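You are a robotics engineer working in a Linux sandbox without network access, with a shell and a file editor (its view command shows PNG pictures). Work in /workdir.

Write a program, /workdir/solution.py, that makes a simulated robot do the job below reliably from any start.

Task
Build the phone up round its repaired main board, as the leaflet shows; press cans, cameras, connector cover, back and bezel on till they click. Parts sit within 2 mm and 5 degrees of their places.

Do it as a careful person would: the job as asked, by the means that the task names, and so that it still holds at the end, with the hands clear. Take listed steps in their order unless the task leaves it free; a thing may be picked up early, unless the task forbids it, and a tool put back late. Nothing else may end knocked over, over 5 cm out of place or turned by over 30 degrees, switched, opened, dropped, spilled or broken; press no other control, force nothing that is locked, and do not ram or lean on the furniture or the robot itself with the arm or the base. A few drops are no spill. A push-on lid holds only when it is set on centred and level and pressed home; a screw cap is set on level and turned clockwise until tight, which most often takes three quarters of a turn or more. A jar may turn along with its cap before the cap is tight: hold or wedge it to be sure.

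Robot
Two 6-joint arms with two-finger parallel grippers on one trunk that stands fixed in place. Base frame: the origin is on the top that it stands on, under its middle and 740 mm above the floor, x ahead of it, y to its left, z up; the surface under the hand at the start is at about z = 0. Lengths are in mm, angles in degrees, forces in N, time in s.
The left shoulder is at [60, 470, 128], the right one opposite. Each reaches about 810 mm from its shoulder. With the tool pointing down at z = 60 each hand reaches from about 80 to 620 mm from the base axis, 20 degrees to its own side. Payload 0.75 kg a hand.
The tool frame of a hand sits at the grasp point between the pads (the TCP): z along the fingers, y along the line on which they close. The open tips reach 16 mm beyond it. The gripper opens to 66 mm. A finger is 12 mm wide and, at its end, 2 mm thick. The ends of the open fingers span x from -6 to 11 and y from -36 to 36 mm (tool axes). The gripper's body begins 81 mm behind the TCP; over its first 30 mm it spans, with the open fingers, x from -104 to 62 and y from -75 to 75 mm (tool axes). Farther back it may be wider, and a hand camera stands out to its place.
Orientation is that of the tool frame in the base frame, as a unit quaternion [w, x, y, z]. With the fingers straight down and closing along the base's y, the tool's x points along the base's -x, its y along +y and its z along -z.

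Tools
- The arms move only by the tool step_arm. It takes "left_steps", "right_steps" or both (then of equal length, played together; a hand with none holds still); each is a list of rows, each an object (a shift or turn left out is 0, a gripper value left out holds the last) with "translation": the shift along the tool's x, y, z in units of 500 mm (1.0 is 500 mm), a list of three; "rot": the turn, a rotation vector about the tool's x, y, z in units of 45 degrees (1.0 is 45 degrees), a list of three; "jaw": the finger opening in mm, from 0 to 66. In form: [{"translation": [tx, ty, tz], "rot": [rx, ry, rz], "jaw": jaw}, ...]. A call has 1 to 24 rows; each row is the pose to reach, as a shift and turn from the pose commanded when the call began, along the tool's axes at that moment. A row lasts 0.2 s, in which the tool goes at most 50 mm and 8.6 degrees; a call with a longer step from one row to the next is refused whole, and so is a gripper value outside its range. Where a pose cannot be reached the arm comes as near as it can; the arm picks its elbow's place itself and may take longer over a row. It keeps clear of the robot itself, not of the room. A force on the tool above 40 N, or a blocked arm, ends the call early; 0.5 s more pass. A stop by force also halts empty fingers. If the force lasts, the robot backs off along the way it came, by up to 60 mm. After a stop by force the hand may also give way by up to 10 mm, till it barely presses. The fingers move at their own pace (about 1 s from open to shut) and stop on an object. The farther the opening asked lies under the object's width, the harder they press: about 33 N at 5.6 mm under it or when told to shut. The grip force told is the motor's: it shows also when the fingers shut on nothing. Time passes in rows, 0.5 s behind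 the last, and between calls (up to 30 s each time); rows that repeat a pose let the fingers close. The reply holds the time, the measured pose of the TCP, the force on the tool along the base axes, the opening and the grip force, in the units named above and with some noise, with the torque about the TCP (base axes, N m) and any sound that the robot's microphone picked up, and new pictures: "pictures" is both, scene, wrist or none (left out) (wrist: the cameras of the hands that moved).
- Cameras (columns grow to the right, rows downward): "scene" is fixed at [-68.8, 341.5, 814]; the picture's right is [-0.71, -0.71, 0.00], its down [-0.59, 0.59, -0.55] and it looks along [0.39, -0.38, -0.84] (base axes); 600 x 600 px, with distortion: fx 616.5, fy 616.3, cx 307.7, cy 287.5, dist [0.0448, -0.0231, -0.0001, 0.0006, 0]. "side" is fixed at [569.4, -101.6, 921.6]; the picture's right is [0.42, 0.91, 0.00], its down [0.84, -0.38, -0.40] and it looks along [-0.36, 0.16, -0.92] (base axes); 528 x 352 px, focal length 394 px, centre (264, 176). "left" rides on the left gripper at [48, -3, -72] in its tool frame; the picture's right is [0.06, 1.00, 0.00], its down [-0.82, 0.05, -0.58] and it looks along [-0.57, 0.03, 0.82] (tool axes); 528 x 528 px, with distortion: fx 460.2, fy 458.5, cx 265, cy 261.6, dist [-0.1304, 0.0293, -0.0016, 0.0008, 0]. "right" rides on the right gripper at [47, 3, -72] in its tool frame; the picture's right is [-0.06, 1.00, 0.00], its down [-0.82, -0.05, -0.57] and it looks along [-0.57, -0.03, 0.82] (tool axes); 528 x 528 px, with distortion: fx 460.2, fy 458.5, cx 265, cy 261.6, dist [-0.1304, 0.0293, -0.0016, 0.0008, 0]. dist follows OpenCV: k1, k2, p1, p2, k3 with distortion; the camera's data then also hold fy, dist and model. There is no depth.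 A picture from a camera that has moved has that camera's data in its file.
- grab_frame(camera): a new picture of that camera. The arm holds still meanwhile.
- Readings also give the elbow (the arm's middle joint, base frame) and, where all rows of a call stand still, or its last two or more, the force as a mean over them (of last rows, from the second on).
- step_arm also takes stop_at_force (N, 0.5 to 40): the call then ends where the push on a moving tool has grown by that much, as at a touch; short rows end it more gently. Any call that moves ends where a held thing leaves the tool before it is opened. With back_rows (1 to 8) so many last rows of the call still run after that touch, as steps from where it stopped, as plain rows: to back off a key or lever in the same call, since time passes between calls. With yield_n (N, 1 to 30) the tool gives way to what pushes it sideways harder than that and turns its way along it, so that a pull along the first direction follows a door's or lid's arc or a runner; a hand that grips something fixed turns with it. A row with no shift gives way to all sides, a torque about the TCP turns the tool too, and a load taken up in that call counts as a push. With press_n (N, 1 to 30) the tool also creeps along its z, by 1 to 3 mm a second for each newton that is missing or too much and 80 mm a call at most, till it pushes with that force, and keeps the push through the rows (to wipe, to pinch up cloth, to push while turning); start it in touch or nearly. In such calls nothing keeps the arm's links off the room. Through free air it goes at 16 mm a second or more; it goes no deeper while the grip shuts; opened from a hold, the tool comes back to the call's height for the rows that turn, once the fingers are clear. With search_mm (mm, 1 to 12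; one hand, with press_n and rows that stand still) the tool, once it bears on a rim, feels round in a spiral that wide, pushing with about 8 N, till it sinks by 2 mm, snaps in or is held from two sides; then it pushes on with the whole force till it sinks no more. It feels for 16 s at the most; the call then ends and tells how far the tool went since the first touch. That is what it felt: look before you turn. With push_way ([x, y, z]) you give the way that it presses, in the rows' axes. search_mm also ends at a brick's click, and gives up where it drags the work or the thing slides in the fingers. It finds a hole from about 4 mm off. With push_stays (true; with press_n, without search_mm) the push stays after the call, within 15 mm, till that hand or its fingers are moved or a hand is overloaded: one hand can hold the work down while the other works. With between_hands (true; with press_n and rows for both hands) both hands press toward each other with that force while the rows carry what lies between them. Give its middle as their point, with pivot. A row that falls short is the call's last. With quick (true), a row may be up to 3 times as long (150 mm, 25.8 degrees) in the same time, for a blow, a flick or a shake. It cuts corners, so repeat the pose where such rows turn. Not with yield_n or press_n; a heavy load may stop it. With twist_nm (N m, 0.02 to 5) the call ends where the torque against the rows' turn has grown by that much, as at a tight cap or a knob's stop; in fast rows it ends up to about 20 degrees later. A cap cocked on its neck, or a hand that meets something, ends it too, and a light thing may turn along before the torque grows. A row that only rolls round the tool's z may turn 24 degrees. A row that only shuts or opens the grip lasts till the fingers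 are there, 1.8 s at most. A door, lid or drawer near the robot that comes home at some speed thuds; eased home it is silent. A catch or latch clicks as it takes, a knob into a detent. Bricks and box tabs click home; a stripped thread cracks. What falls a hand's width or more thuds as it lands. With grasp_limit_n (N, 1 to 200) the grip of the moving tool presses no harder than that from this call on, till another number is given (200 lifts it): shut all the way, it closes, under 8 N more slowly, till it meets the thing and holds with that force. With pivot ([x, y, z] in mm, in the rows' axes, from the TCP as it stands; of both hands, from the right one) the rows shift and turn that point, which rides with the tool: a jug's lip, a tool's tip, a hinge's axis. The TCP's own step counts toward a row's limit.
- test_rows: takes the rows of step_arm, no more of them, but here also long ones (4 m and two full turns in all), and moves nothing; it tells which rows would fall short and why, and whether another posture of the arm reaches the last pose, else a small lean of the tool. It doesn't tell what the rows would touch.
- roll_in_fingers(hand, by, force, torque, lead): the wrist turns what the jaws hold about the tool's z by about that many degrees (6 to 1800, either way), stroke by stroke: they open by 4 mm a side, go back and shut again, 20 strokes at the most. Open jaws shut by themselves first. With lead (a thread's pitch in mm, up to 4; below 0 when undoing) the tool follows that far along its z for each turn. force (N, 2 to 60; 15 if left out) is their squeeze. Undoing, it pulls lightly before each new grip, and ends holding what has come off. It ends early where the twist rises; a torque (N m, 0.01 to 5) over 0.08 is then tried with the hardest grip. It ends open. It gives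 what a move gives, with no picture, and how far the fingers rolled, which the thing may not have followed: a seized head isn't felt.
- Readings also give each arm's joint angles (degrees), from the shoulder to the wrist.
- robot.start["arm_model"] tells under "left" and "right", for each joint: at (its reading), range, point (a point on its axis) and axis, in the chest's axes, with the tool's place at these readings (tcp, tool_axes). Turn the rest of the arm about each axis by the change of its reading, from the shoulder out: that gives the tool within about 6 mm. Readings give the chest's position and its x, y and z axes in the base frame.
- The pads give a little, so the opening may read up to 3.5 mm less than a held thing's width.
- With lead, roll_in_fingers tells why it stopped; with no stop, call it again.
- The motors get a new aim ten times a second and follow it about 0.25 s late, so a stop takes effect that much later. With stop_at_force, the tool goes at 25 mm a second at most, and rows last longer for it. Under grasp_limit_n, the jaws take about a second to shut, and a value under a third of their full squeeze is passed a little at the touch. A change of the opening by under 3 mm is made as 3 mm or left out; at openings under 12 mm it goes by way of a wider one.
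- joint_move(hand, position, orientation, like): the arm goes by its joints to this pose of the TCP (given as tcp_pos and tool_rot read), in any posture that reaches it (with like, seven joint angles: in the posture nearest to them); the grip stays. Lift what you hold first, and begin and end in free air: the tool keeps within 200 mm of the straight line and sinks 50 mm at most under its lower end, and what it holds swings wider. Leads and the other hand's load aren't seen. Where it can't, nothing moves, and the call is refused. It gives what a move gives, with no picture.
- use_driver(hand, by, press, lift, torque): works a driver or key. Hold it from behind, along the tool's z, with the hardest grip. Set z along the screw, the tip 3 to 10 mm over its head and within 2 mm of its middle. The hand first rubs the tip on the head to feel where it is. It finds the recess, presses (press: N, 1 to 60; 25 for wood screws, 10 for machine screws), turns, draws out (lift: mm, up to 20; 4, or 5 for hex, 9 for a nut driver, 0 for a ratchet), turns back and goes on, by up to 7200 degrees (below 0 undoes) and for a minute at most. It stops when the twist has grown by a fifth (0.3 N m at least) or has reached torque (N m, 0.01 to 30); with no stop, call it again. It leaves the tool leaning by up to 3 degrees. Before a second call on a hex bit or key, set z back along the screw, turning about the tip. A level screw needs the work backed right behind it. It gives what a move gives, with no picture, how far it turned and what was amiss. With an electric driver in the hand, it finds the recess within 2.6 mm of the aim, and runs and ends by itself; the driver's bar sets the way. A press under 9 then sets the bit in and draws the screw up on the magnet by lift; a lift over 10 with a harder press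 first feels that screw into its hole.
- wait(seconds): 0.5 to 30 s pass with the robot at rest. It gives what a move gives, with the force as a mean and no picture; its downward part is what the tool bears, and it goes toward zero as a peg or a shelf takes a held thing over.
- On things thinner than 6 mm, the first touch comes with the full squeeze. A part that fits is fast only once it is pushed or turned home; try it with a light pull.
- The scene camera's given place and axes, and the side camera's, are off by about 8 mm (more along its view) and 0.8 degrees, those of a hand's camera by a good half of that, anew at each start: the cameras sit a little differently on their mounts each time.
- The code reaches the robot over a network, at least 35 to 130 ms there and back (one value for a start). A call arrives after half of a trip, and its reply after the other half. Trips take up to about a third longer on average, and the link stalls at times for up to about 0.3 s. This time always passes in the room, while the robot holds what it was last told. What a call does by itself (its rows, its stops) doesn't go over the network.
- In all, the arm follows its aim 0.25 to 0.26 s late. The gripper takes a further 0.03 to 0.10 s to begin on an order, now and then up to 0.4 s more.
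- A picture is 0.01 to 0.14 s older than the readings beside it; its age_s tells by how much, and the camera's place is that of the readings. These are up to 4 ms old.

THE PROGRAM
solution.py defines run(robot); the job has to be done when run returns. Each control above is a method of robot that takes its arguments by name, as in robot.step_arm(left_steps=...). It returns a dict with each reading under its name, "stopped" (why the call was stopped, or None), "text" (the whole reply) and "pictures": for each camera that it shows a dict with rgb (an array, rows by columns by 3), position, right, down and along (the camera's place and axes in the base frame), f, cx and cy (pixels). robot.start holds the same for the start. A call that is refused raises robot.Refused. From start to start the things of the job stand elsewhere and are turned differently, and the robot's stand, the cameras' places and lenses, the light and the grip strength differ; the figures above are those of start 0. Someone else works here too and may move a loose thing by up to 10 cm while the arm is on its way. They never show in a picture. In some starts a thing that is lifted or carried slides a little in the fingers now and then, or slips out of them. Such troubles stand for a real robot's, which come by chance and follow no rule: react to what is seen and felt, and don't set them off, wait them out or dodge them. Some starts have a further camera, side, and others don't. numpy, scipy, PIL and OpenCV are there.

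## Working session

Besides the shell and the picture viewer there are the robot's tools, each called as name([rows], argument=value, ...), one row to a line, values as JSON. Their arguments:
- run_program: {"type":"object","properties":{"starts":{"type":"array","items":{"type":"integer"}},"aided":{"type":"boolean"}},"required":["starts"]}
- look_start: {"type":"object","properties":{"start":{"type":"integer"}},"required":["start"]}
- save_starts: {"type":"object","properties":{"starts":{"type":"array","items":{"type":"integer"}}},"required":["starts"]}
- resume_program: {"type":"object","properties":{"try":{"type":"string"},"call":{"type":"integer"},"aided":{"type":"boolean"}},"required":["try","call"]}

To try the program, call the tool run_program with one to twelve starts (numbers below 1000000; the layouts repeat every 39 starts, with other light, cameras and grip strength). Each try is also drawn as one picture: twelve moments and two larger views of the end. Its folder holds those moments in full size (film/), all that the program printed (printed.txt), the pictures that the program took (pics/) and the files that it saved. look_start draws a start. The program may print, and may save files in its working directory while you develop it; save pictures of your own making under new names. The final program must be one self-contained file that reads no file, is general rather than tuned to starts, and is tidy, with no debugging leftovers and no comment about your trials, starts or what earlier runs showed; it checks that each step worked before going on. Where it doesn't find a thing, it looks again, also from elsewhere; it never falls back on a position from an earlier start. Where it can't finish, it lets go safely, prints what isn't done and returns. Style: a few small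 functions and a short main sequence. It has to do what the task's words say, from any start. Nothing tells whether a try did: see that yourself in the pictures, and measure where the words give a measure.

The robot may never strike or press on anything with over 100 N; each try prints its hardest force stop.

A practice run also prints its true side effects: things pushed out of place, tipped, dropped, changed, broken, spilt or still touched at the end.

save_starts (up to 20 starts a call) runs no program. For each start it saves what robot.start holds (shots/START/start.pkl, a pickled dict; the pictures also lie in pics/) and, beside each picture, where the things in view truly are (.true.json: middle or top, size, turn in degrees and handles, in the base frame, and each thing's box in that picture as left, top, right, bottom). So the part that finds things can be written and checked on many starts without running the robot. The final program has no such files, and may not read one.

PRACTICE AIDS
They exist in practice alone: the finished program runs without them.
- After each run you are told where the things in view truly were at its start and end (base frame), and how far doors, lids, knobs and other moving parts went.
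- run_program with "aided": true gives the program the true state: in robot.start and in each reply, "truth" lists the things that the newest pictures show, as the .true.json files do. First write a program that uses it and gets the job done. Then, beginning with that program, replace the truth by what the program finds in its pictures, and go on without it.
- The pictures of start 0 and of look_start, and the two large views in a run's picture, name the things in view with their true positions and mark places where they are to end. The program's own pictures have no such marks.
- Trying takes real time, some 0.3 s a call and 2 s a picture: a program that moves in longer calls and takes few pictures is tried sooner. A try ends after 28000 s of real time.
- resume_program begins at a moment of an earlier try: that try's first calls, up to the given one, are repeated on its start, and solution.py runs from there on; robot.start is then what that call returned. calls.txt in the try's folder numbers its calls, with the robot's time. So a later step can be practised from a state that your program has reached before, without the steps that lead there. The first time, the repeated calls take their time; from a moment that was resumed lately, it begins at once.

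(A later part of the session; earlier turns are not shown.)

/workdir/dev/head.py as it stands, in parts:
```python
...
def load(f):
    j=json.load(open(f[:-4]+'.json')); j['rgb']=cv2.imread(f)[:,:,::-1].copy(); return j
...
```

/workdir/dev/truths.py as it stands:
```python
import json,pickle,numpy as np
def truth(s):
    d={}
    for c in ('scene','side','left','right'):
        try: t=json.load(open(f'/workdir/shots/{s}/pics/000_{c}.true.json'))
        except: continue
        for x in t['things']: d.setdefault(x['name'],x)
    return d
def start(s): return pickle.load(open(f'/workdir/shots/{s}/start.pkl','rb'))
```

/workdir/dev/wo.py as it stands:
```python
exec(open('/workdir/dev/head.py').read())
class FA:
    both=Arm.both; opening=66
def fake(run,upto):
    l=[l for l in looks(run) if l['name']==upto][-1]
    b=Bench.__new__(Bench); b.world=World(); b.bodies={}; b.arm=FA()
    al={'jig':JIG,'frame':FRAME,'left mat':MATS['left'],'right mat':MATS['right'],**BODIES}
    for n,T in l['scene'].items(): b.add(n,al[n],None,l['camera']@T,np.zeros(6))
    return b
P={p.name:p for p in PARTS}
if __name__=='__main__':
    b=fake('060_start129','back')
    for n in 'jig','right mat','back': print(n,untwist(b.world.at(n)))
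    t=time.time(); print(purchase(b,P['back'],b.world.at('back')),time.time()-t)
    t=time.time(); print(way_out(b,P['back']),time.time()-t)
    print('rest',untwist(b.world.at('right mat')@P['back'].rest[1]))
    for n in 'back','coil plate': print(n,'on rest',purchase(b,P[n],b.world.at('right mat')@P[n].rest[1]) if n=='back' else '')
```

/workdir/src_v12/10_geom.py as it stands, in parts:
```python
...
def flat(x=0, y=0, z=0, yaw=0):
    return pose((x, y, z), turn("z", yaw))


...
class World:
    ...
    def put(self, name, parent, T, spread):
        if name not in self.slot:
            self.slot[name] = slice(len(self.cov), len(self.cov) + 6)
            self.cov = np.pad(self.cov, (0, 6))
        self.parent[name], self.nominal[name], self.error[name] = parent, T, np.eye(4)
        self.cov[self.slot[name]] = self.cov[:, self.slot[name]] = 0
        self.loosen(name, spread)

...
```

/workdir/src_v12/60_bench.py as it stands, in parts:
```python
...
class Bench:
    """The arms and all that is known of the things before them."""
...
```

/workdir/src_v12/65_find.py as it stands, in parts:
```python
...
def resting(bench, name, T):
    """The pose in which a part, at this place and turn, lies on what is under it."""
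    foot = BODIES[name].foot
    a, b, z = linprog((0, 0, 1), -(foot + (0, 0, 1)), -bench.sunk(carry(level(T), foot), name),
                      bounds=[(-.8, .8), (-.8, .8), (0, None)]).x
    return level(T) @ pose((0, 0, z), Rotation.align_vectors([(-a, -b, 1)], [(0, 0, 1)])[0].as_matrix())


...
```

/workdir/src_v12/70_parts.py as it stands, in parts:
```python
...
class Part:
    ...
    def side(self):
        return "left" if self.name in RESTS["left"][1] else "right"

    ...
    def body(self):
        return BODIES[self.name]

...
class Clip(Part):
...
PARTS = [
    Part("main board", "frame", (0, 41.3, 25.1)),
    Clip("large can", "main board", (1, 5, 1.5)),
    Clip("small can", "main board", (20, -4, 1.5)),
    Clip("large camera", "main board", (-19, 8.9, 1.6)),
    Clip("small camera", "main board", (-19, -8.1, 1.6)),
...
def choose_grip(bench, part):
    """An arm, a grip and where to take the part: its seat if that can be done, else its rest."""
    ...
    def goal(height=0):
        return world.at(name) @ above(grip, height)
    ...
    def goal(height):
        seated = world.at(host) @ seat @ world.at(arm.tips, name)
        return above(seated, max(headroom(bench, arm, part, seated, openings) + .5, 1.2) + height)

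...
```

```bash
cd /workdir && ls dev/*.py | tr '\n' ' '; cat dev/log.py | head -90; cat dev/e41.py; cat src/50_arm.py
```

```text
dev/an.py dev/ba.py dev/ba_finger.py dev/ba_frame.py dev/ba_mats.py dev/cam.py dev/cb1.py dev/cb2.py dev/cb3.py dev/cb4.py dev/crop.py dev/data.py dev/e1.py dev/e10.py dev/e11.py dev/e12.py dev/e13.py dev/e14.py dev/e15.py dev/e16.py dev/e17.py dev/e18.py dev/e19.py dev/e2.py dev/e20.py dev/e21.py dev/e22.py dev/e23.py dev/e24.py dev/e25.py dev/e26.py dev/e27.py dev/e28.py dev/e29.py dev/e3.py dev/e30.py dev/e31.py dev/e32.py dev/e33.py dev/e34.py dev/e35.py dev/e36.py dev/e37.py dev/e38.py dev/e39.py dev/e4.py dev/e40.py dev/e41.py dev/e5.py dev/e6.py dev/e7.py dev/e8.py dev/e9.py dev/errs.py dev/fg1.py dev/find1.py dev/find2.py dev/find3.py dev/find4.py dev/find5.py dev/fing2.py dev/fit1.py dev/fit2.py dev/fit3.py dev/head.py dev/kin.py dev/lg.py dev/lib0.py dev/log.py dev/mk28.py dev/mont.py dev/pr1.py dev/press1.py dev/press2.py dev/show.py dev/sim1.py dev/slack.py dev/st1.py dev/st2.py dev/st3.py dev/st4.py dev/st5.py dev/st6.py dev/st7.py dev/st8.py dev/t.py dev/t1.py dev/t2.py dev/t77.py dev/t78.py dev/truths.py dev/van.py dev/vision_old.py dev/wo.py dev/wo2.py 

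import pickle, time, os, copy
np.set_printoptions(precision=2,suppress=True,linewidth=200)
LOG=[]; SHOTS=[0]
def dump(): pickle.dump(LOG, open('log.pkl','wb')); pickle.dump(LOOKS, open('looks.pkl','wb'))
def _draw(view,edges,fit,tag):
    if not hasattr(view,'canvas'):
        view.canvas=cv2.resize(np.clip(255*(view.rgb.clip(0)/255.)**0.65,0,255).astype(np.uint8),None,fx=2,fy=2,interpolation=cv2.INTER_CUBIC); SHOTS[0]+=1; view.no=SHOTS[0]
    if len(edges.points)>1:
        uv,n,_=edges.project(fit.pose); d,w=edges.offsets(uv,n,2.5)
        for p,dd,ww in zip(uv,d,w):
            q=tuple(np.round((p+.5)*2-.5).astype(int)); col=(0,255,0) if ww>.1 and abs(dd)<.6 else (255,255,0) if ww>.1 and abs(dd)<1.2 else (255,0,0)
            cv2.rectangle(view.canvas,q,(q[0]+1,q[1]+1),col,-1)
    cv2.imwrite('v%03d.jpg'%view.no,view.canvas[::-1,::-1,::-1],[1,88])
_efit=Edges.fit; TAG=['fingers']; LOOKS=[]; PICS=[0]
def _report(f,t):
    _draw(f.edges.view,f.edges,f,TAG[0])
    print('  v%03d %-16s n%4d share %.2f'%(f.edges.view.no,TAG[0],len(f.edges.points),f.share),f.move,'sd',np.sqrt(np.diag(f.doubt))[[0,1,2,5]],'%.1fs'%t,'g%d'%f.k)
KK=[0]
def _fit(self,T,doubt):
    f=_efit(self,T,doubt); f.edges=self; f.doubt=doubt; f.k=KK[0]; KK[0]+=1
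    if TAG[0]=='fingers': _report(f,0)
    return f
Edges.fit=_fit
_bfit=Bench.fit
def _bf(self,name,*a):
    view,arm=self.view,self.arm; TAG[0]=name; KK[0]=0; t=time.process_time(); f=_bfit(self,name,*a); _report(f,time.process_time()-t); TAG[0]='fingers'
    LOOKS.append(dict(no=view.no,pic=view.pic,side=arm.side,name=name,scene={o:self.world.at(o,arm.camera) for o in self.bodies},doubt=f.doubt,pose=f.pose,share=f.share,clear=cv2.imencode('.png',view.clear)[1],camera=self.world.at(arm.camera),tips=self.world.at(arm.tips,arm.camera),opening=arm.opening))
    return f
Bench.fit=_bf
_pic=Arm.picture
def _pc(self):
    v=_pic(self); PICS[0]+=1; v.pic=PICS[0]; return v
Arm.picture=_pc
def snap(b,arm,tag=''):
    v=arm.see(); _draw(v,Edges(v,np.eye(4),np.zeros((0,3)),np.zeros((0,3)),None),None,tag); print('  v%03d snap'%v.no,tag)
    LOOKS.append(dict(no=v.no,pic=v.pic,name=tag,scene={o:b.world.at(o,arm.camera) for o in b.bodies},camera=b.world.at(arm.camera)))
_settle=Arm.settle
def _st(self,goal,*a,**k):
    t=self.reply['clock']; m0=gap(self.world.at(self.tips),goal); r=_settle(self,goal,*a,**k)
    print('  settle','%.0fs'%(self.reply['clock']-t),m0,'->',gap(self.world.at(self.tips),goal)); return r
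Arm.settle=_st
_take=Arm.take; CALLS=[0]
def _tk(self,reply):
    _take(self,reply)
    known=('clock','left','right','chest','stops so far','stopped')
    extra=[l for l in reply.get('text','').split('\n') if not l.startswith(known)]
    if extra or reply.get('stopped'): print('  !! t=%.1f'%reply['clock'],(reply.get('stopped') or '')[:90],extra)
_arr=Arm.arrive
def _ar(self,aim,reply):
    try: _arr(self,aim,reply)
    finally: LOG.append(dict(t=reply['clock'],side=self.side,q=self.q,aim=aim,tips=self.world.at(self.tips),F=reply[self.side+'_force'],M=reply[self.side+'_moment'],o=self.opening,gf=reply[self.side+'_gripper_force']))
Arm.arrive=_ar
Arm.take=_tk
def keep(b,tag):
    r=b.robot; b.robot=None
    for a in b.arms.values(): a.robot=None
    pickle.dump((b.world.__dict__,{s:{k:v for k,v in a.__dict__.items() if k!='world'} for s,a in b.arms.items()}),open(f'state_{tag}.pkl','wb'))
    b.robot=r
    for a in b.arms.values(): a.robot=r
    print('== kept',tag,'at t=',max(a.reply['clock'] for a in b.arms.values()))
def quiet(run):
    import io,contextlib,traceback
    def go(robot):
        buf=open('full.txt','w')
        with contextlib.redirect_stdout(buf):
            try: run(robot)
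            except Exception: traceback.print_exc(file=buf)
        buf.close(); dump()
        print(''.join(l for l in open('full.txt') if not l.startswith(('  v','  settle','==','  ok','  !!'))))
    return go

def now(b): return max(a.reply['clock'] for a in b.arms.values())
def _wrap(fn,after):
    f=globals()[fn]
    def g(b,*a,**k):
        print('== %s t=%.0f'%(fn,now(b)),getattr(a[0],'name',a[0]),b.arm.side)
        r=f(b,*a,**k); after(b,r,*a); return r
    globals()[fn]=g
def _a_pick(b,r,part,grip): print('  ok held',part.name,b.arm.opening,untwist(b.world.at(b.arm.tips,part.name))[:3],'tilt %.0f'%(180-tilt_of(b.world.at(b.arm.tips))))
def _a_pinch(b,r,part,grip):
    if not r: print('regrip',part.name,b.arm.opening,gap(grip,b.world.at(b.arm.tips,part.name))[:3])
def _a_place(b,r,part,host,seat): print('  ok' if seated(b.world,part) or 'MIS' in globals() else 'BAD','placed',part.name,'on',host,untwist(inv(seat)@b.world.at(part.name,host)))
def _a_press(b,r,part): print('  ok' if part.name in b.fast else 'BAD','pressed',part.name,b.arm.side,PUSH,offset(b.world,part))
def _a_push(b,r,part): print('  ok' if part.name in b.fast else 'BAD','pushed',offset(b.world,part))
def _a_choose(b,r,part):
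    if abs(r[1][2,3]+5*-abs(r[1][2,0])-part.body.tops[1]+part.depth)>.3 or r[0].side!=part.side: print('grip',part.name,r[0].side,r[1][:3,3],'yaw %.0f lean %.0f'%(yaw_of(r[1]),180-tilt_of(r[1])),r[2][0])
def _a_square(b,r,part): print('  ok','squared',part.name,b.arm.side,offset(b.world,part))
def _a_drag(b,r,part): print('  ok' if seated(b.world,part) else 'BAD','dragged',part.name,b.arm.side,offset(b.world,part))
ONCE=set()
def _forced(fn):
    f=globals()[fn]
    def g(b,part,*a):
        f(b,part,*a)
        if part.name not in ONCE:
            ONCE.add(part.name); raise Trouble('forced')
    globals()[fn]=g
_forced('place'); _forced('slide_in')
def quiet2(run):
    import io,contextlib,traceback
    def go(robot):
        buf=open('full.txt','w')
        with contextlib.redirect_stdout(buf):
            try: run(robot)
            except Exception: traceback.print_exc(file=buf)
        buf.close(); dump()
        print(''.join(l for l in open('full.txt') if not l.startswith(('  v','  settle','==','  ok','  !!')) and 'forced' not in l and not (l.startswith('confirm') and ' True ' in l)))
    return go
run=quiet2(run)


# A finger's outline near its tip, from the middle of the tip's edge: far side, tip, near side.
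FINGER = np.array([[(-5.9, .2, -2.4), (-24.5, 5.4, -53)], [(3.4, 0, 0), (-3.4, -.1, 0)],
                   [(9.6, 12.25, -23.85), (5.3, 2.5, -1.9)]])
FINGER_HULL = np.array([(-5.6, -.6, .6), (5.5, -.6, .6), (5.5, 2.2, .6), (-30, 6, -64), (15.5, 23, -48),
                        (-30, 70, -64), (15.5, 70, -48)])
TIPS = pose((3, 0, 17.3))
FINE, IDLE = [0, 2, 4], [1, 3, 5]
PARKED = backward("left", pose((250, 380, 217), DOWN))


class Arm:
    """Moves the fingertips to true poses, by a model of the arm that the pictures keep correcting."""

    def __init__(self, robot, world, side):
        self.robot, self.world, self.side = robot, world, side
        self.shoulder = links(side, np.zeros(6))[0][:2, 3]
        self.joints = [f"{side} joint {k}" for k in range(6)]
        self.tool, self.tips, self.camera = f"{side} tool", f"{side} tips", f"{side} camera"
        world.put(side, None, np.eye(4), (2, 2, 2, .3, .3, .3))
        for joint, parent, offset in zip(self.joints, [side] + self.joints, OFFSETS):
            world.put(joint, parent, np.eye(4), (1, 1, 1, *offset))
        self.q, self.clicks = None, 0
        self.held = 0  # the opening at which the fingers last took a part
        self.take(robot.start)
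        self.aim, self.ordered, self.jaw = self.q, self.order(self.q), self.opening
        mount = inv(forward(side, self.q)) @ View(robot.start["pictures"][side]).given
        world.put(self.camera, self.tool, mount, (3.3, 3.3, 6, .4, .4, .4))
        world.put(self.tips, self.tool, TIPS, (1, .3, 1.5, .1, .2, .1))

    def note(self, tool):
        """Note a reading of the tool's pose."""
        q = backward(self.side, tool)
        moved, self.q = np.zeros(6) if self.q is None else np.abs(q - self.q), q
        for joint, link, offset, way in zip(self.joints, links(self.side, q), OFFSETS, moved):
            self.world.nominal[joint] = link
            self.world.loosen(joint, np.r_[0, 0, 0, np.greater(offset, .2) * .008 * way ** .5])
        self.world.put(self.tool, self.joints[-1], np.eye(4), (.1, .1, .1, .05, .05, .05))

    def take(self, reply):
        turned = Rotation.from_quat(reply[self.side + "_tool_rot"], scalar_first=True).as_matrix()
        self.note(pose(reply[self.side + "_tcp_pos"], turned))
        self.reply, self.opening = reply, reply[self.side + "_opening"]
        for sound in re.findall("snap|click|pop", " ".join(re.findall("heard.*", reply.get("text", "")))):
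            self.clicks += -1 if sound == "pop" else 1

    def picture(self):
        self.play([self.aim], pictures="wrist")
        return View(self.reply["pictures"][self.side])

    def see(self):
        """A picture from this hand, with the fingers blanked out."""
        view = self.picture()
        for hull in self.both(FINGER_HULL):
            uv = view.pixels(carry(self.world.at(self.tips, self.camera), hull))
            cv2.fillConvexPoly(view.clear, cv2.convexHull(uv.astype(np.int32)), 0)
        return view

    def both(self, points, opening=None):
        """Points of one finger, for both fingers."""
        moved = points + (0, (self.opening if opening is None else opening) / 2, 0)
        return np.array([moved, moved * (1, -1, 1)])

    def see_fingers(self, share):
        """Learn where the fingers are before the camera, if this share of their outline stands out from the ground."""
        view, T = self.picture(), self.world.at(self.tips, self.camera)
        one, other = carry(T, self.both(FINGER))
        start, end = np.r_[one, other[:, ::-1]].transpose(1, 0, 2)
        points = np.linspace(start, end, 14).reshape(-1, 3)
        aside = view.aside(points, np.tile(end - start, (14, 1)))
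        fit = Edges(view, T, points, aside, np.full(points.shape, 40.)).fit(T, self.world.doubt(self.tips, self.camera))
        if fit.share > share:
            self.world.correct(self.tips, self.camera, fit)
        return fit.share > share

    def reached(self, q):
        """Where the tips truly are at these joint readings."""
        T = self.world.at(self.side)
        for joint, link in zip(self.joints, links(self.side, q)):
            T = T @ link @ self.world.error[joint]
        return T @ self.world.at(self.tips, self.joints[-1])

    def angles(self, goal):
        """The joint readings at which the tips truly have this pose, or None if it is out of reach."""
        q = plain = backward(self.side, goal @ inv(TIPS))
        for _ in range(4):
            q = q + plain - backward(self.side, self.reached(q) @ inv(TIPS))
        good = (q > LOWEST).all() and (q < HIGHEST).all() and norm((self.reached(q) - goal)[:3, 3]) < .3
        return q if good else None

    def order(self, aim):
        """The pose to command for the joints to rest at these angles."""
        return forward(self.side, aim - sag(aim))

    def arrive(self, aim, reply):
        self.take(reply)
        self.aim = self.q if reply["stopped"] else aim
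        self.ordered = self.order(self.aim)
        if reply["stopped"]:
            raise Trouble(reply["stopped"].split(";")[0])

    def swing(self, aim):
        """Go to these joint angles through free air; this also fixes the pose from which later rows count."""
        T = self.order(aim)
        self.arrive(aim, self.robot.joint_move(
            hand=self.side, position=list(T[:3, 3]), like=list(np.insert(aim, 2, 0)),
            orientation=list(Rotation.from_matrix(T[:3, :3]).as_quat(scalar_first=True))))

    def play(self, stations, pace=20, **options):
        """Aim the joints at each set of angles in turn, in rows of at most pace mm."""
        path, jaw = [], float(min(self.jaw, WIDE))
        for start, end in zip([self.aim] + stations, stations):
            way = gap(forward(self.side, start), forward(self.side, end))
            path += list(np.linspace(start, end, int(max(norm(way[:3]) / pace, norm(way[3:]) / 7)) + 2)[1:])
        for aims in (path[k:k + 24] for k in range(0, len(path), 24)):
            steps = [untwist(inv(self.ordered) @ self.order(q)) for q in aims]
            rows = [{"translation": list(v[:3] / 500), "rot": list(v[3:] / 45), "jaw": jaw} for v in steps]
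            self.arrive(aims[-1], self.robot.step_arm(**{self.side + "_steps": rows}, **options))

    def must_reach(self, goal):
        q = self.angles(goal)
        if q is None:
            raise Trouble(f"the {self.side} hand cannot reach there")
        return q

    def lead(self, way, gain=6):
        """How far beyond its goal each joint is aimed, to get there against its friction."""
        return np.clip(gain * way, -.9 * band(self.q), .9 * band(self.q))

    def go(self, *goals, pace=10):
        """Move the tips in straight lines through these poses; they stop within a few millimetres of the last."""
        here, q, stations = self.world.at(self.tips), self.q, []
        for goal in goals:
            way = gap(here, goal)
            count = int(max(norm(way[:3]), 2 * norm(way[3:])) / 35) + 1
            for k in range(1, count + 1):
                before, q = q, self.must_reach(shifted(here, way * k / count))
                lead = self.lead((q - before) * count)
                stations += [before + lead, q + lead] if k == 1 else [q + lead]
            here = goal
        self.play(stations + [stations[-1], q], pace)

    def settle(self, goal, across=.25, height=.4, spin=.4, point=(0, 0, 0)):
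        """Ease the tips, or a point they carry, to a pose close by. One commanded orientation keeps the wrist quiet."""
        def missing():
            return carry(goal, point) - carry(self.world.at(self.tips), point)

        def near(slack):
            return norm(missing()[:2]) < across * slack and abs(missing()[2]) < height * slack

        for _ in range(6):
            if norm(missing()) < 3 and abs(gap(self.world.at(self.tips), goal)[5]) < spin:
                break
            self.go(goal, pace=5)
        rest, lever, even = self.aim, self.lever(), np.eye(6)[:, FINE]
        turns = lever[3:] @ (np.eye(6) - sag_slope(self.q))
        even[IDLE] = -solve(turns[:, IDLE], turns[:, FINE])
        for k in range(20):
            blocked = (np.abs(rest - self.q) > band(self.q) + .45)[FINE].any()
            if blocked or near(1 + max(k - 8, 0) / 6):
                break
            miss = missing()
            miss[2] -= np.clip(miss[2], -height / 2, height / 2)
            need = np.zeros(6)
            need[FINE] = solve(lever[:3, FINE], miss)
            rest = self.slack(rest + even @ (.6 * need[FINE]))
            self.play([self.slack(rest + even @ self.lead(need, 3)[FINE])] * 2)
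        self.aim = (rest + self.q) / 2 if blocked else rest

    def slack(self, aim):
        """This aim, with the shoulder's kept within its friction, as it would break loose with a jerk."""
        return np.r_[aim[0], np.clip(aim[1], *self.q[1] + np.array([-.6, .8]) * band(self.q)[1]), aim[2:]]

    def push(self, q, force):
        """Bend the joints so that the tips, which touch something at these readings, push on it with this force."""
        bend = np.degrees(force @ np.degrees(self.lever()[:3]) / 1000 / STIFFNESS)
        self.play([q + bend + self.lead(bend, 1)] * 2, 3)

    def rub(self, way):
        """Creep this way with the tips, bearing lightly on what lies under them."""
        q, start = self.q, self.world.at(self.tips)
        joints = np.eye(6)[:, FINE] @ inv(self.lever()[:3, FINE])
        moved, along, length = np.zeros(6), unit(way), norm(way)
        for ahead in np.arange(0, length + 8, 1.3):
            aside = moved[:2] - along * (moved[:2] @ along)
            self.push(q + joints @ np.r_[ahead * along - aside, moved[2]], np.array([0, 0, -5]))
            moved = gap(start, self.world.at(self.tips))
            if moved[:2] @ along > length:
                break

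    def roll(self, yaw):
        """Turn the tips about the vertical by the last joint alone."""
        need = np.eye(6)[5] * yaw / self.lever()[5, 5]
        self.play([np.r_[self.aim[:5], (self.q + need + self.lead(need))[5]]] * 2)

    def withdraw(self):
        """Rise clear of the work, whatever came before."""
        here = self.world.at(self.tips)
        inward = unit(self.shoulder - here[:2, 3])
        clear = flat(*inward * 15, max(80 - here[2, 3], 0)) @ here
        self.play([self.q + backward(self.side, goal @ inv(TIPS)) - backward(self.side, here @ inv(TIPS))
                   for goal in (flat(z=min(20, (clear - here)[2, 3])) @ here, clear)], 8)
        self.swing(self.aim)

    def park(self):
        if self.aim is not PARKED:
            self.withdraw()
            self.swing(PARKED)

    def lever(self):
        """How a degree of each joint moves the tips."""
        here = self.reached(self.q)
        return np.stack([gap(here, self.reached(self.q + e / 100)) * 100 for e in np.eye(6)], 1)

    def grip(self, jaw, rows=3, **options):
        self.jaw = jaw
        self.play([self.aim] * rows, **options)


def sag_slope(q):
    return np.stack([sag(q + e) - sag(q) for e in np.eye(6)], 1)


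def gap(here, there):
    """The shift and the turn from one pose to another, in the base's axes."""
    return np.r_[(there - here)[:3, 3], untwist(there @ inv(here))[3:]]


def shifted(here, way):
    """The pose that lies this gap away."""
    return pose(here[:3, 3] + way[:3], twist(way)[:3, :3] @ here[:3, :3])
```

```bash
cd /workdir && cat dev/head.py | head -40; cat dev/wo2.py; ls runs/064_start145 | grep -v "^v" ; cat dev/e40.py dev/e30.py
```

```text
import cv2, json, pickle, glob, time, sys
import numpy as np
np.set_printoptions(precision=2,suppress=True,linewidth=200)
sys.path.insert(0,'/workdir/dev')
from truths import truth,start
for _f in sorted(glob.glob('/workdir/src/[0-8]*.py')): exec(compile(open(_f).read(),_f,'exec'))
def load(f):
    j=json.load(open(f[:-4]+'.json')); j['rgb']=cv2.imread(f)[:,:,::-1].copy(); return j
def save(ims,cols=None,f='/workdir/dev/m.png'):
    cols=cols or len(ims); H=max(i.shape[0] for i in ims);W=max(i.shape[1] for i in ims); rows=(len(ims)+cols-1)//cols
    M=np.zeros((rows*H,cols*W,3),np.uint8)
    for k,i in enumerate(ims): M[k//cols*H:k//cols*H+i.shape[0],k%cols*W:k%cols*W+i.shape[1]]=i
    cv2.imwrite(f,M[:,:,::-1])
def looks(run):
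    d=sorted(glob.glob(f'/workdir/runs/*{run}'))[-1]; L=pickle.load(open(d+'/looks.pkl','rb'))
    P=[f for f in sorted(glob.glob(d+'/pics/*.png'),key=lambda f:int(f.split('/')[-1].split('_')[0])) if not f.endswith(('scene.png','side.png')) and '/000_' not in f]
    for l in L: l['file']=P[l['pic']-1]
    return L
def viewof(l):
    v=View(load(l['file']))
    if 'clear' in l: v.clear=cv2.imdecode(l['clear'],0)
    return v
def rectify(l,name,origin,u,v,ur,vr,px,gamma=.6):
    """plane in thing's frame; returns image with ticks each mm"""
    V=View(load(l['file'])); U,W=np.meshgrid(np.arange(*ur,1/px),np.arange(*vr,1/px))
    P=np.array(origin)+U[...,None]*np.array(u)+W[...,None]*np.array(v)
    im=cv2.remap(load(l['file'])['rgb'],V.pixels(carry(l['scene'][name],P)).astype(np.float32),None,cv2.INTER_CUBIC)
    im=(255*(im/im.max())**gamma).astype(np.uint8)
    for a in range(int(np.ceil(ur[0])),int(ur[1])+1): x=int((a-ur[0])*px); cv2.line(im,(x,0),(x,9 if a%5==0 else 4),(255,0,0),1)
    for a in range(int(np.ceil(vr[0])),int(vr[1])+1): y=int((a-vr[0])*px); cv2.line(im,(0,y),(9 if a%5==0 else 4,y),(255,0,0),1)
    return im
exec(open('/workdir/dev/wo.py').read().split("if __name__")[0])
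for run in '061_start129','061_start2','061_start4','061_start5':
    L=looks(run); txt=open(f'/workdir/runs/{run}/full.txt').read().split('\n')
    k=[i for i,l in enumerate(txt) if l.startswith('DROP back')][-1]
    k=[i for i,l in enumerate(txt) if i>k and l.startswith('confirm back True')][0]
    no=int([l for l in txt[:k] if l.startswith('  v')][-1].split()[0][1:])
    l=[l for l in L if l['no']==no and l['name']=='back'][-1]
    b=Bench.__new__(Bench); b.world=World(); b.bodies={}; b.arm=FA()
    al={'jig':JIG,'frame':FRAME,'left mat':MATS['left'],'right mat':MATS['right'],**BODIES}
    for n,T in l['scene'].items(): b.add(n,al[n],None,l['camera']@T,np.zeros(6))
    T=b.world.at('back'); R=resting(b,'back',T)
    print(run,txt[k],'jig',b.world.at('jig')[:2,3],'mat',untwist(b.world.at('right mat'))[[0,1,5]])
    print('  ',untwist(T),untwist(R),tilt_of(T),tilt_of(R),purchase(b,P['back'],T),purchase(b,P['back'],R),way_out(b,P['back']))
calls.txt
film
film.png
full.txt
log.pkl
looks.pkl
pics
printed.txt
solution.py
PARTS=[p for p in PARTS if p.name in ('battery','coil plate','back')]
DROPS={'coil plate':2,'back':3}
KEY={'battery':'battery','coil plate':'coil','SIM carrier':'sim card','back':'phone back','bezel':'bezel','main board':'repaired','large can':'large shield','small can':'small shield','large camera':'large camera','small camera':'small camera','connector cover':'connector cover','coin motor':'coin','earpiece':'earpiece','charging board':'charging board','loudspeaker':'loudspeaker'}
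RNG=[None]
def true(b,name):
    r=b.robot.grab_frame(camera='scene')
    return [(t['centre'],t['yaw'],t['tilt']) for t in r.get('truth',[]) if KEY[name] in t['name']]
def drop(b,part):
    if DROPS.get(part.name,0)<=0: return
    DROPS[part.name]-=1; arm=b.arm; w=b.world; g=RNG[0]
    here=w.at(arm.tips); there=w.at(part.host)@pose(part.seat)@w.at(arm.tips,part.name)
    f=g.uniform(.08,.55); mid=shifted(here,gap(here,there)*f); mid[2,3]=CRUISE+g.uniform(0,6)
    tilted=mid@twist(np.r_[0,0,0,g.uniform(-6,6),g.uniform(-4,4),0])
    if arm.angles(tilted) is not None: mid=tilted
    arm.go(above(here,max(CRUISE-here[2,3],0)),mid,pace=20)
    arm.grip(arm.opening+5); arm.grip(0,6)
    print('DROP',part.name,'%.2f t=%.0f'%(f,now(b)),true(b,part.name))
    raise Trouble('dropped')
_place,_slide=place,slide_in
def place(b,part,host,seat):
    drop(b,part); _place(b,part,host,seat)
def slide_in(b,part):
    drop(b,part); _slide(b,part)
_wo=way_out
def way_out(b,part):
    r=_wo(b,part); print('way_out',part.name,r,'at',untwist(b.world.at(part.name)).round(0),'purchase %.1f'%purchase(b,part,b.world.at(part.name))); return r
def _a_shove(b,r,part): print('shoved',part.name,b.arm.side,untwist(b.world.at(part.name)).round(0),true(b,part.name),'t=%.0f'%now(b))
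_wrap('shove',_a_shove) 
_install=install
def install(b,part):
    try: _install(b,part); print('DONE',part.name,'t=%.0f'%now(b))
    except (Hopeless,Trouble) as e:
        print('FAILED',part.name,e,true(b,part.name))
        if part.name in ('battery','back','main board'): raise
        b.world.put(part.name,None,flat(900,900),np.zeros(6))
_inst2=install
def install(b,part):
    left=DROPS.get(part.name,0); _inst2(b,part)
_run=run
def run(robot):
    RNG[0]=np.random.default_rng(int(abs(sum(robot.start['left_tcp_pos']))*10)+int(robot.start['pictures']['scene']['rgb'].sum()))
    _run(robot)
run=quiet(run)
PARTS=[p for p in PARTS if p.name in ('battery','coil plate','SIM carrier','back','bezel')]
DROPS={'battery':1,'coil plate':3,'SIM carrier':1,'back':2,'bezel':1}
KEY={'battery':'battery','coil plate':'coil','SIM carrier':'sim card','back':'phone back','bezel':'bezel','main board':'repaired','large can':'large shield','small can':'small shield','large camera':'large camera','small camera':'small camera','connector cover':'connector cover','coin motor':'coin','earpiece':'earpiece','charging board':'charging board','loudspeaker':'loudspeaker'}
RNG=[None]
def true(b,name):
    r=b.robot.grab_frame(camera='scene')
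    return [(t['centre'],t['yaw'],t['tilt']) for t in r.get('truth',[]) if KEY[name] in t['name']]
def drop(b,part):
    if DROPS.get(part.name,0)<=0: return
    DROPS[part.name]-=1; arm=b.arm; w=b.world; g=RNG[0]
    here=w.at(arm.tips); there=w.at(part.host)@pose(part.seat)@w.at(arm.tips,part.name)
    f=g.uniform(.1,.95); mid=shifted(here,gap(here,there)*f); mid[2,3]=CRUISE+g.uniform(0,6)
    tilted=mid@twist(np.r_[0,0,0,g.uniform(-12,12),g.uniform(-8,8),0])
    if arm.angles(tilted) is not None: mid=tilted
    arm.go(above(here,max(CRUISE-here[2,3],0)),mid,pace=20)
    arm.grip(arm.opening+5); arm.grip(0,6)
    print('DROP',part.name,'%.2f t=%.0f'%(f,now(b)),true(b,part.name))
    raise Trouble('dropped')
_place,_slide=place,slide_in
def place(b,part,host,seat):
    drop(b,part); _place(b,part,host,seat)
def slide_in(b,part):
    drop(b,part); _slide(b,part)
_install=install
def install(b,part):
    try: _install(b,part); print('DONE',part.name,'t=%.0f'%now(b))
    except (Hopeless,Trouble) as e:
        print('FAILED',part.name,e,true(b,part.name))
        if part.name in ('battery','back','main board'): raise
        b.world.put(part.name,None,flat(900,900),np.zeros(6))
_inst2=install
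def install(b,part):
    left=DROPS.get(part.name,0); _inst2(b,part)
_run=run
def run(robot):
    RNG[0]=np.random.default_rng(int(abs(sum(robot.start['left_tcp_pos']))*10)+int(robot.start['pictures']['scene']['rgb'].sum()))
    _run(robot)
run=quiet(run)
```

```bash
cd /workdir && cat dev/wo.py | head -30; cat > dev/gm.py <<'E'
exec(open('/workdir/dev/head.py').read())
st=start(0) if callable(start) else None
class R: pass
r=R(); r.start=pickle.load(open(sorted(glob.glob('/workdir/shots/*/start.pkl'))[0],'rb'))
b=Bench(r); P={p.name:p for p in PARTS}
b.world.put('jig',None,flat(308,-50,0,-90),np.zeros(6))
b.world.put('left mat',None,flat(268,172,0,-101),np.zeros(6))
b.world.put('right mat',None,flat(230,-217,0,-86),np.zeros(6))
for name in sys.argv[1:]:
  part=P[name]; print(name)
  for yaw in (-90,-45,0):
    row=''
    for y in range(-24,16,3):
        T=resting(b,name,flat(343,y,0,yaw)); 
        if y<-10: T=flat(343,y,8,yaw)
        b.world.put(name,None,T,np.zeros(6)); b.tried=[]
        try: a,g,goal=choose_grip(b,part); row+=' %d:%s%.1f%s'%(y,a.side[0],part.body.tops[1]-g[2,3],goal[0][0])
        except Trouble: row+=' %d:X'%y
    print(yaw,row)
E
time python3 dev/gm.py earpiece "SIM carrier" bezel "small camera"
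```

```text
exec(open('/workdir/dev/head.py').read())
class FA:
    both=Arm.both; opening=66
def fake(run,upto):
    l=[l for l in looks(run) if l['name']==upto][-1]
    b=Bench.__new__(Bench); b.world=World(); b.bodies={}; b.arm=FA()
    al={'jig':JIG,'frame':FRAME,'left mat':MATS['left'],'right mat':MATS['right'],**BODIES}
    for n,T in l['scene'].items(): b.add(n,al[n],None,l['camera']@T,np.zeros(6))
    return b
P={p.name:p for p in PARTS}
if __name__=='__main__':
    b=fake('060_start129','back')
    for n in 'jig','right mat','back': print(n,untwist(b.world.at(n)))
    t=time.time(); print(purchase(b,P['back'],b.world.at('back')),time.time()-t)
    t=time.time(); print(way_out(b,P['back']),time.time()-t)
    print('rest',untwist(b.world.at('right mat')@P['back'].rest[1]))
    for n in 'back','coil plate': print(n,'on rest',purchase(b,P[n],b.world.at('right mat')@P[n].rest[1]) if n=='back' else '')
earpiece
-90  -24:X -21:X -18:X -15:l2.4f -12:l2.4f -9:r3.8f -6:r3.8f -3:r3.8f 0:r3.8f 3:l1.7f 6:l4.0l 9:l3.9l 12:r3.4f 15:r3.4f
-45  -24:X -21:X -18:X -15:X -12:X -9:X -6:l2.4f -3:l2.4f 0:r3.8f 3:r3.8f 6:l2.0f 9:l2.0f 12:X 15:l2.4f
0  -24:X -21:X -18:X -15:X -12:X -9:r3.8f -6:r3.8f -3:r3.8f 0:r3.8f 3:r3.8f 6:l2.0f 9:X 12:r3.4f 15:r3.3f
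SIM carrier
-90  -24:X -21:l-0.7r -18:l-1.0r -15:l-1.0r -12:r1.4r -9:r2.4r -6:r1.4r -3:l2.0r 0:l1.2r 3:l2.7r 6:r3.3f 9:r3.3f 12:r3.3f 15:r2.2r
-45  -24:X -21:X -18:X -15:X -12:X -9:r0.1r -6:r1.8r -3:l-1.0r 0:r1.4r 3:r1.4r 6:r2.6r 9:r2.8r 12:r1.9r 15:r1.7r
0  -24:X -21:X -18:X -15:X -12:X -9:X -6:r1.4r -3:r1.4r 0:r1.4r 3:r1.4r 6:r0.8r 9:r1.1r 12:r2.2r 15:r5.0r
bezel
-90  -24:X -21:X -18:X -15:X -12:X -9:l-1.5b -6:r2.1b -3:r2.1b 0:r2.1b 3:r2.1b 6:r1.8b 9:r3.0b 12:r3.3b 15:r3.7b
-45  -24:X -21:X -18:X -15:X -12:X -9:r1.4b -6:r1.4b -3:r1.7b 0:r1.7b 3:r1.7b 6:r2.6b 9:r2.8b 12:r1.7b 15:r1.4b
0  -24:X -21:r2.1b -18:r2.1b -15:r2.1b -12:r2.1b -9:r1.4b -6:r1.4b -3:r1.4b 0:r2.1b 3:r2.1b 6:r2.8b 9:r2.5b 12:r2.7b 15:r2.1b
small camera
-90  -24:X -21:X -18:X -15:X -12:l3.3m -9:l3.3m -6:l1.0m -3:l2.0m 0:l3.3m 3:l3.5m 6:l3.5m 9:l3.1m 12:l3.1m 15:l3.1m
-45  -24:X -21:X -18:X -15:X -12:X -9:X -6:X -3:X 0:l3.3m 3:l3.2m 6:l3.2m 9:l3.2m 12:l3.2m 15:l3.2m
0  -24:X -21:X -18:X -15:X -12:l3.3m -9:l3.3m -6:l1.0m -3:l2.0m 0:l3.4m 3:l3.2m 6:l3.2m 9:l3.2m 12:l3.1m 15:l3.1m
real	3m40.764s
user	3m38.848s
sys	0m0.130s
```

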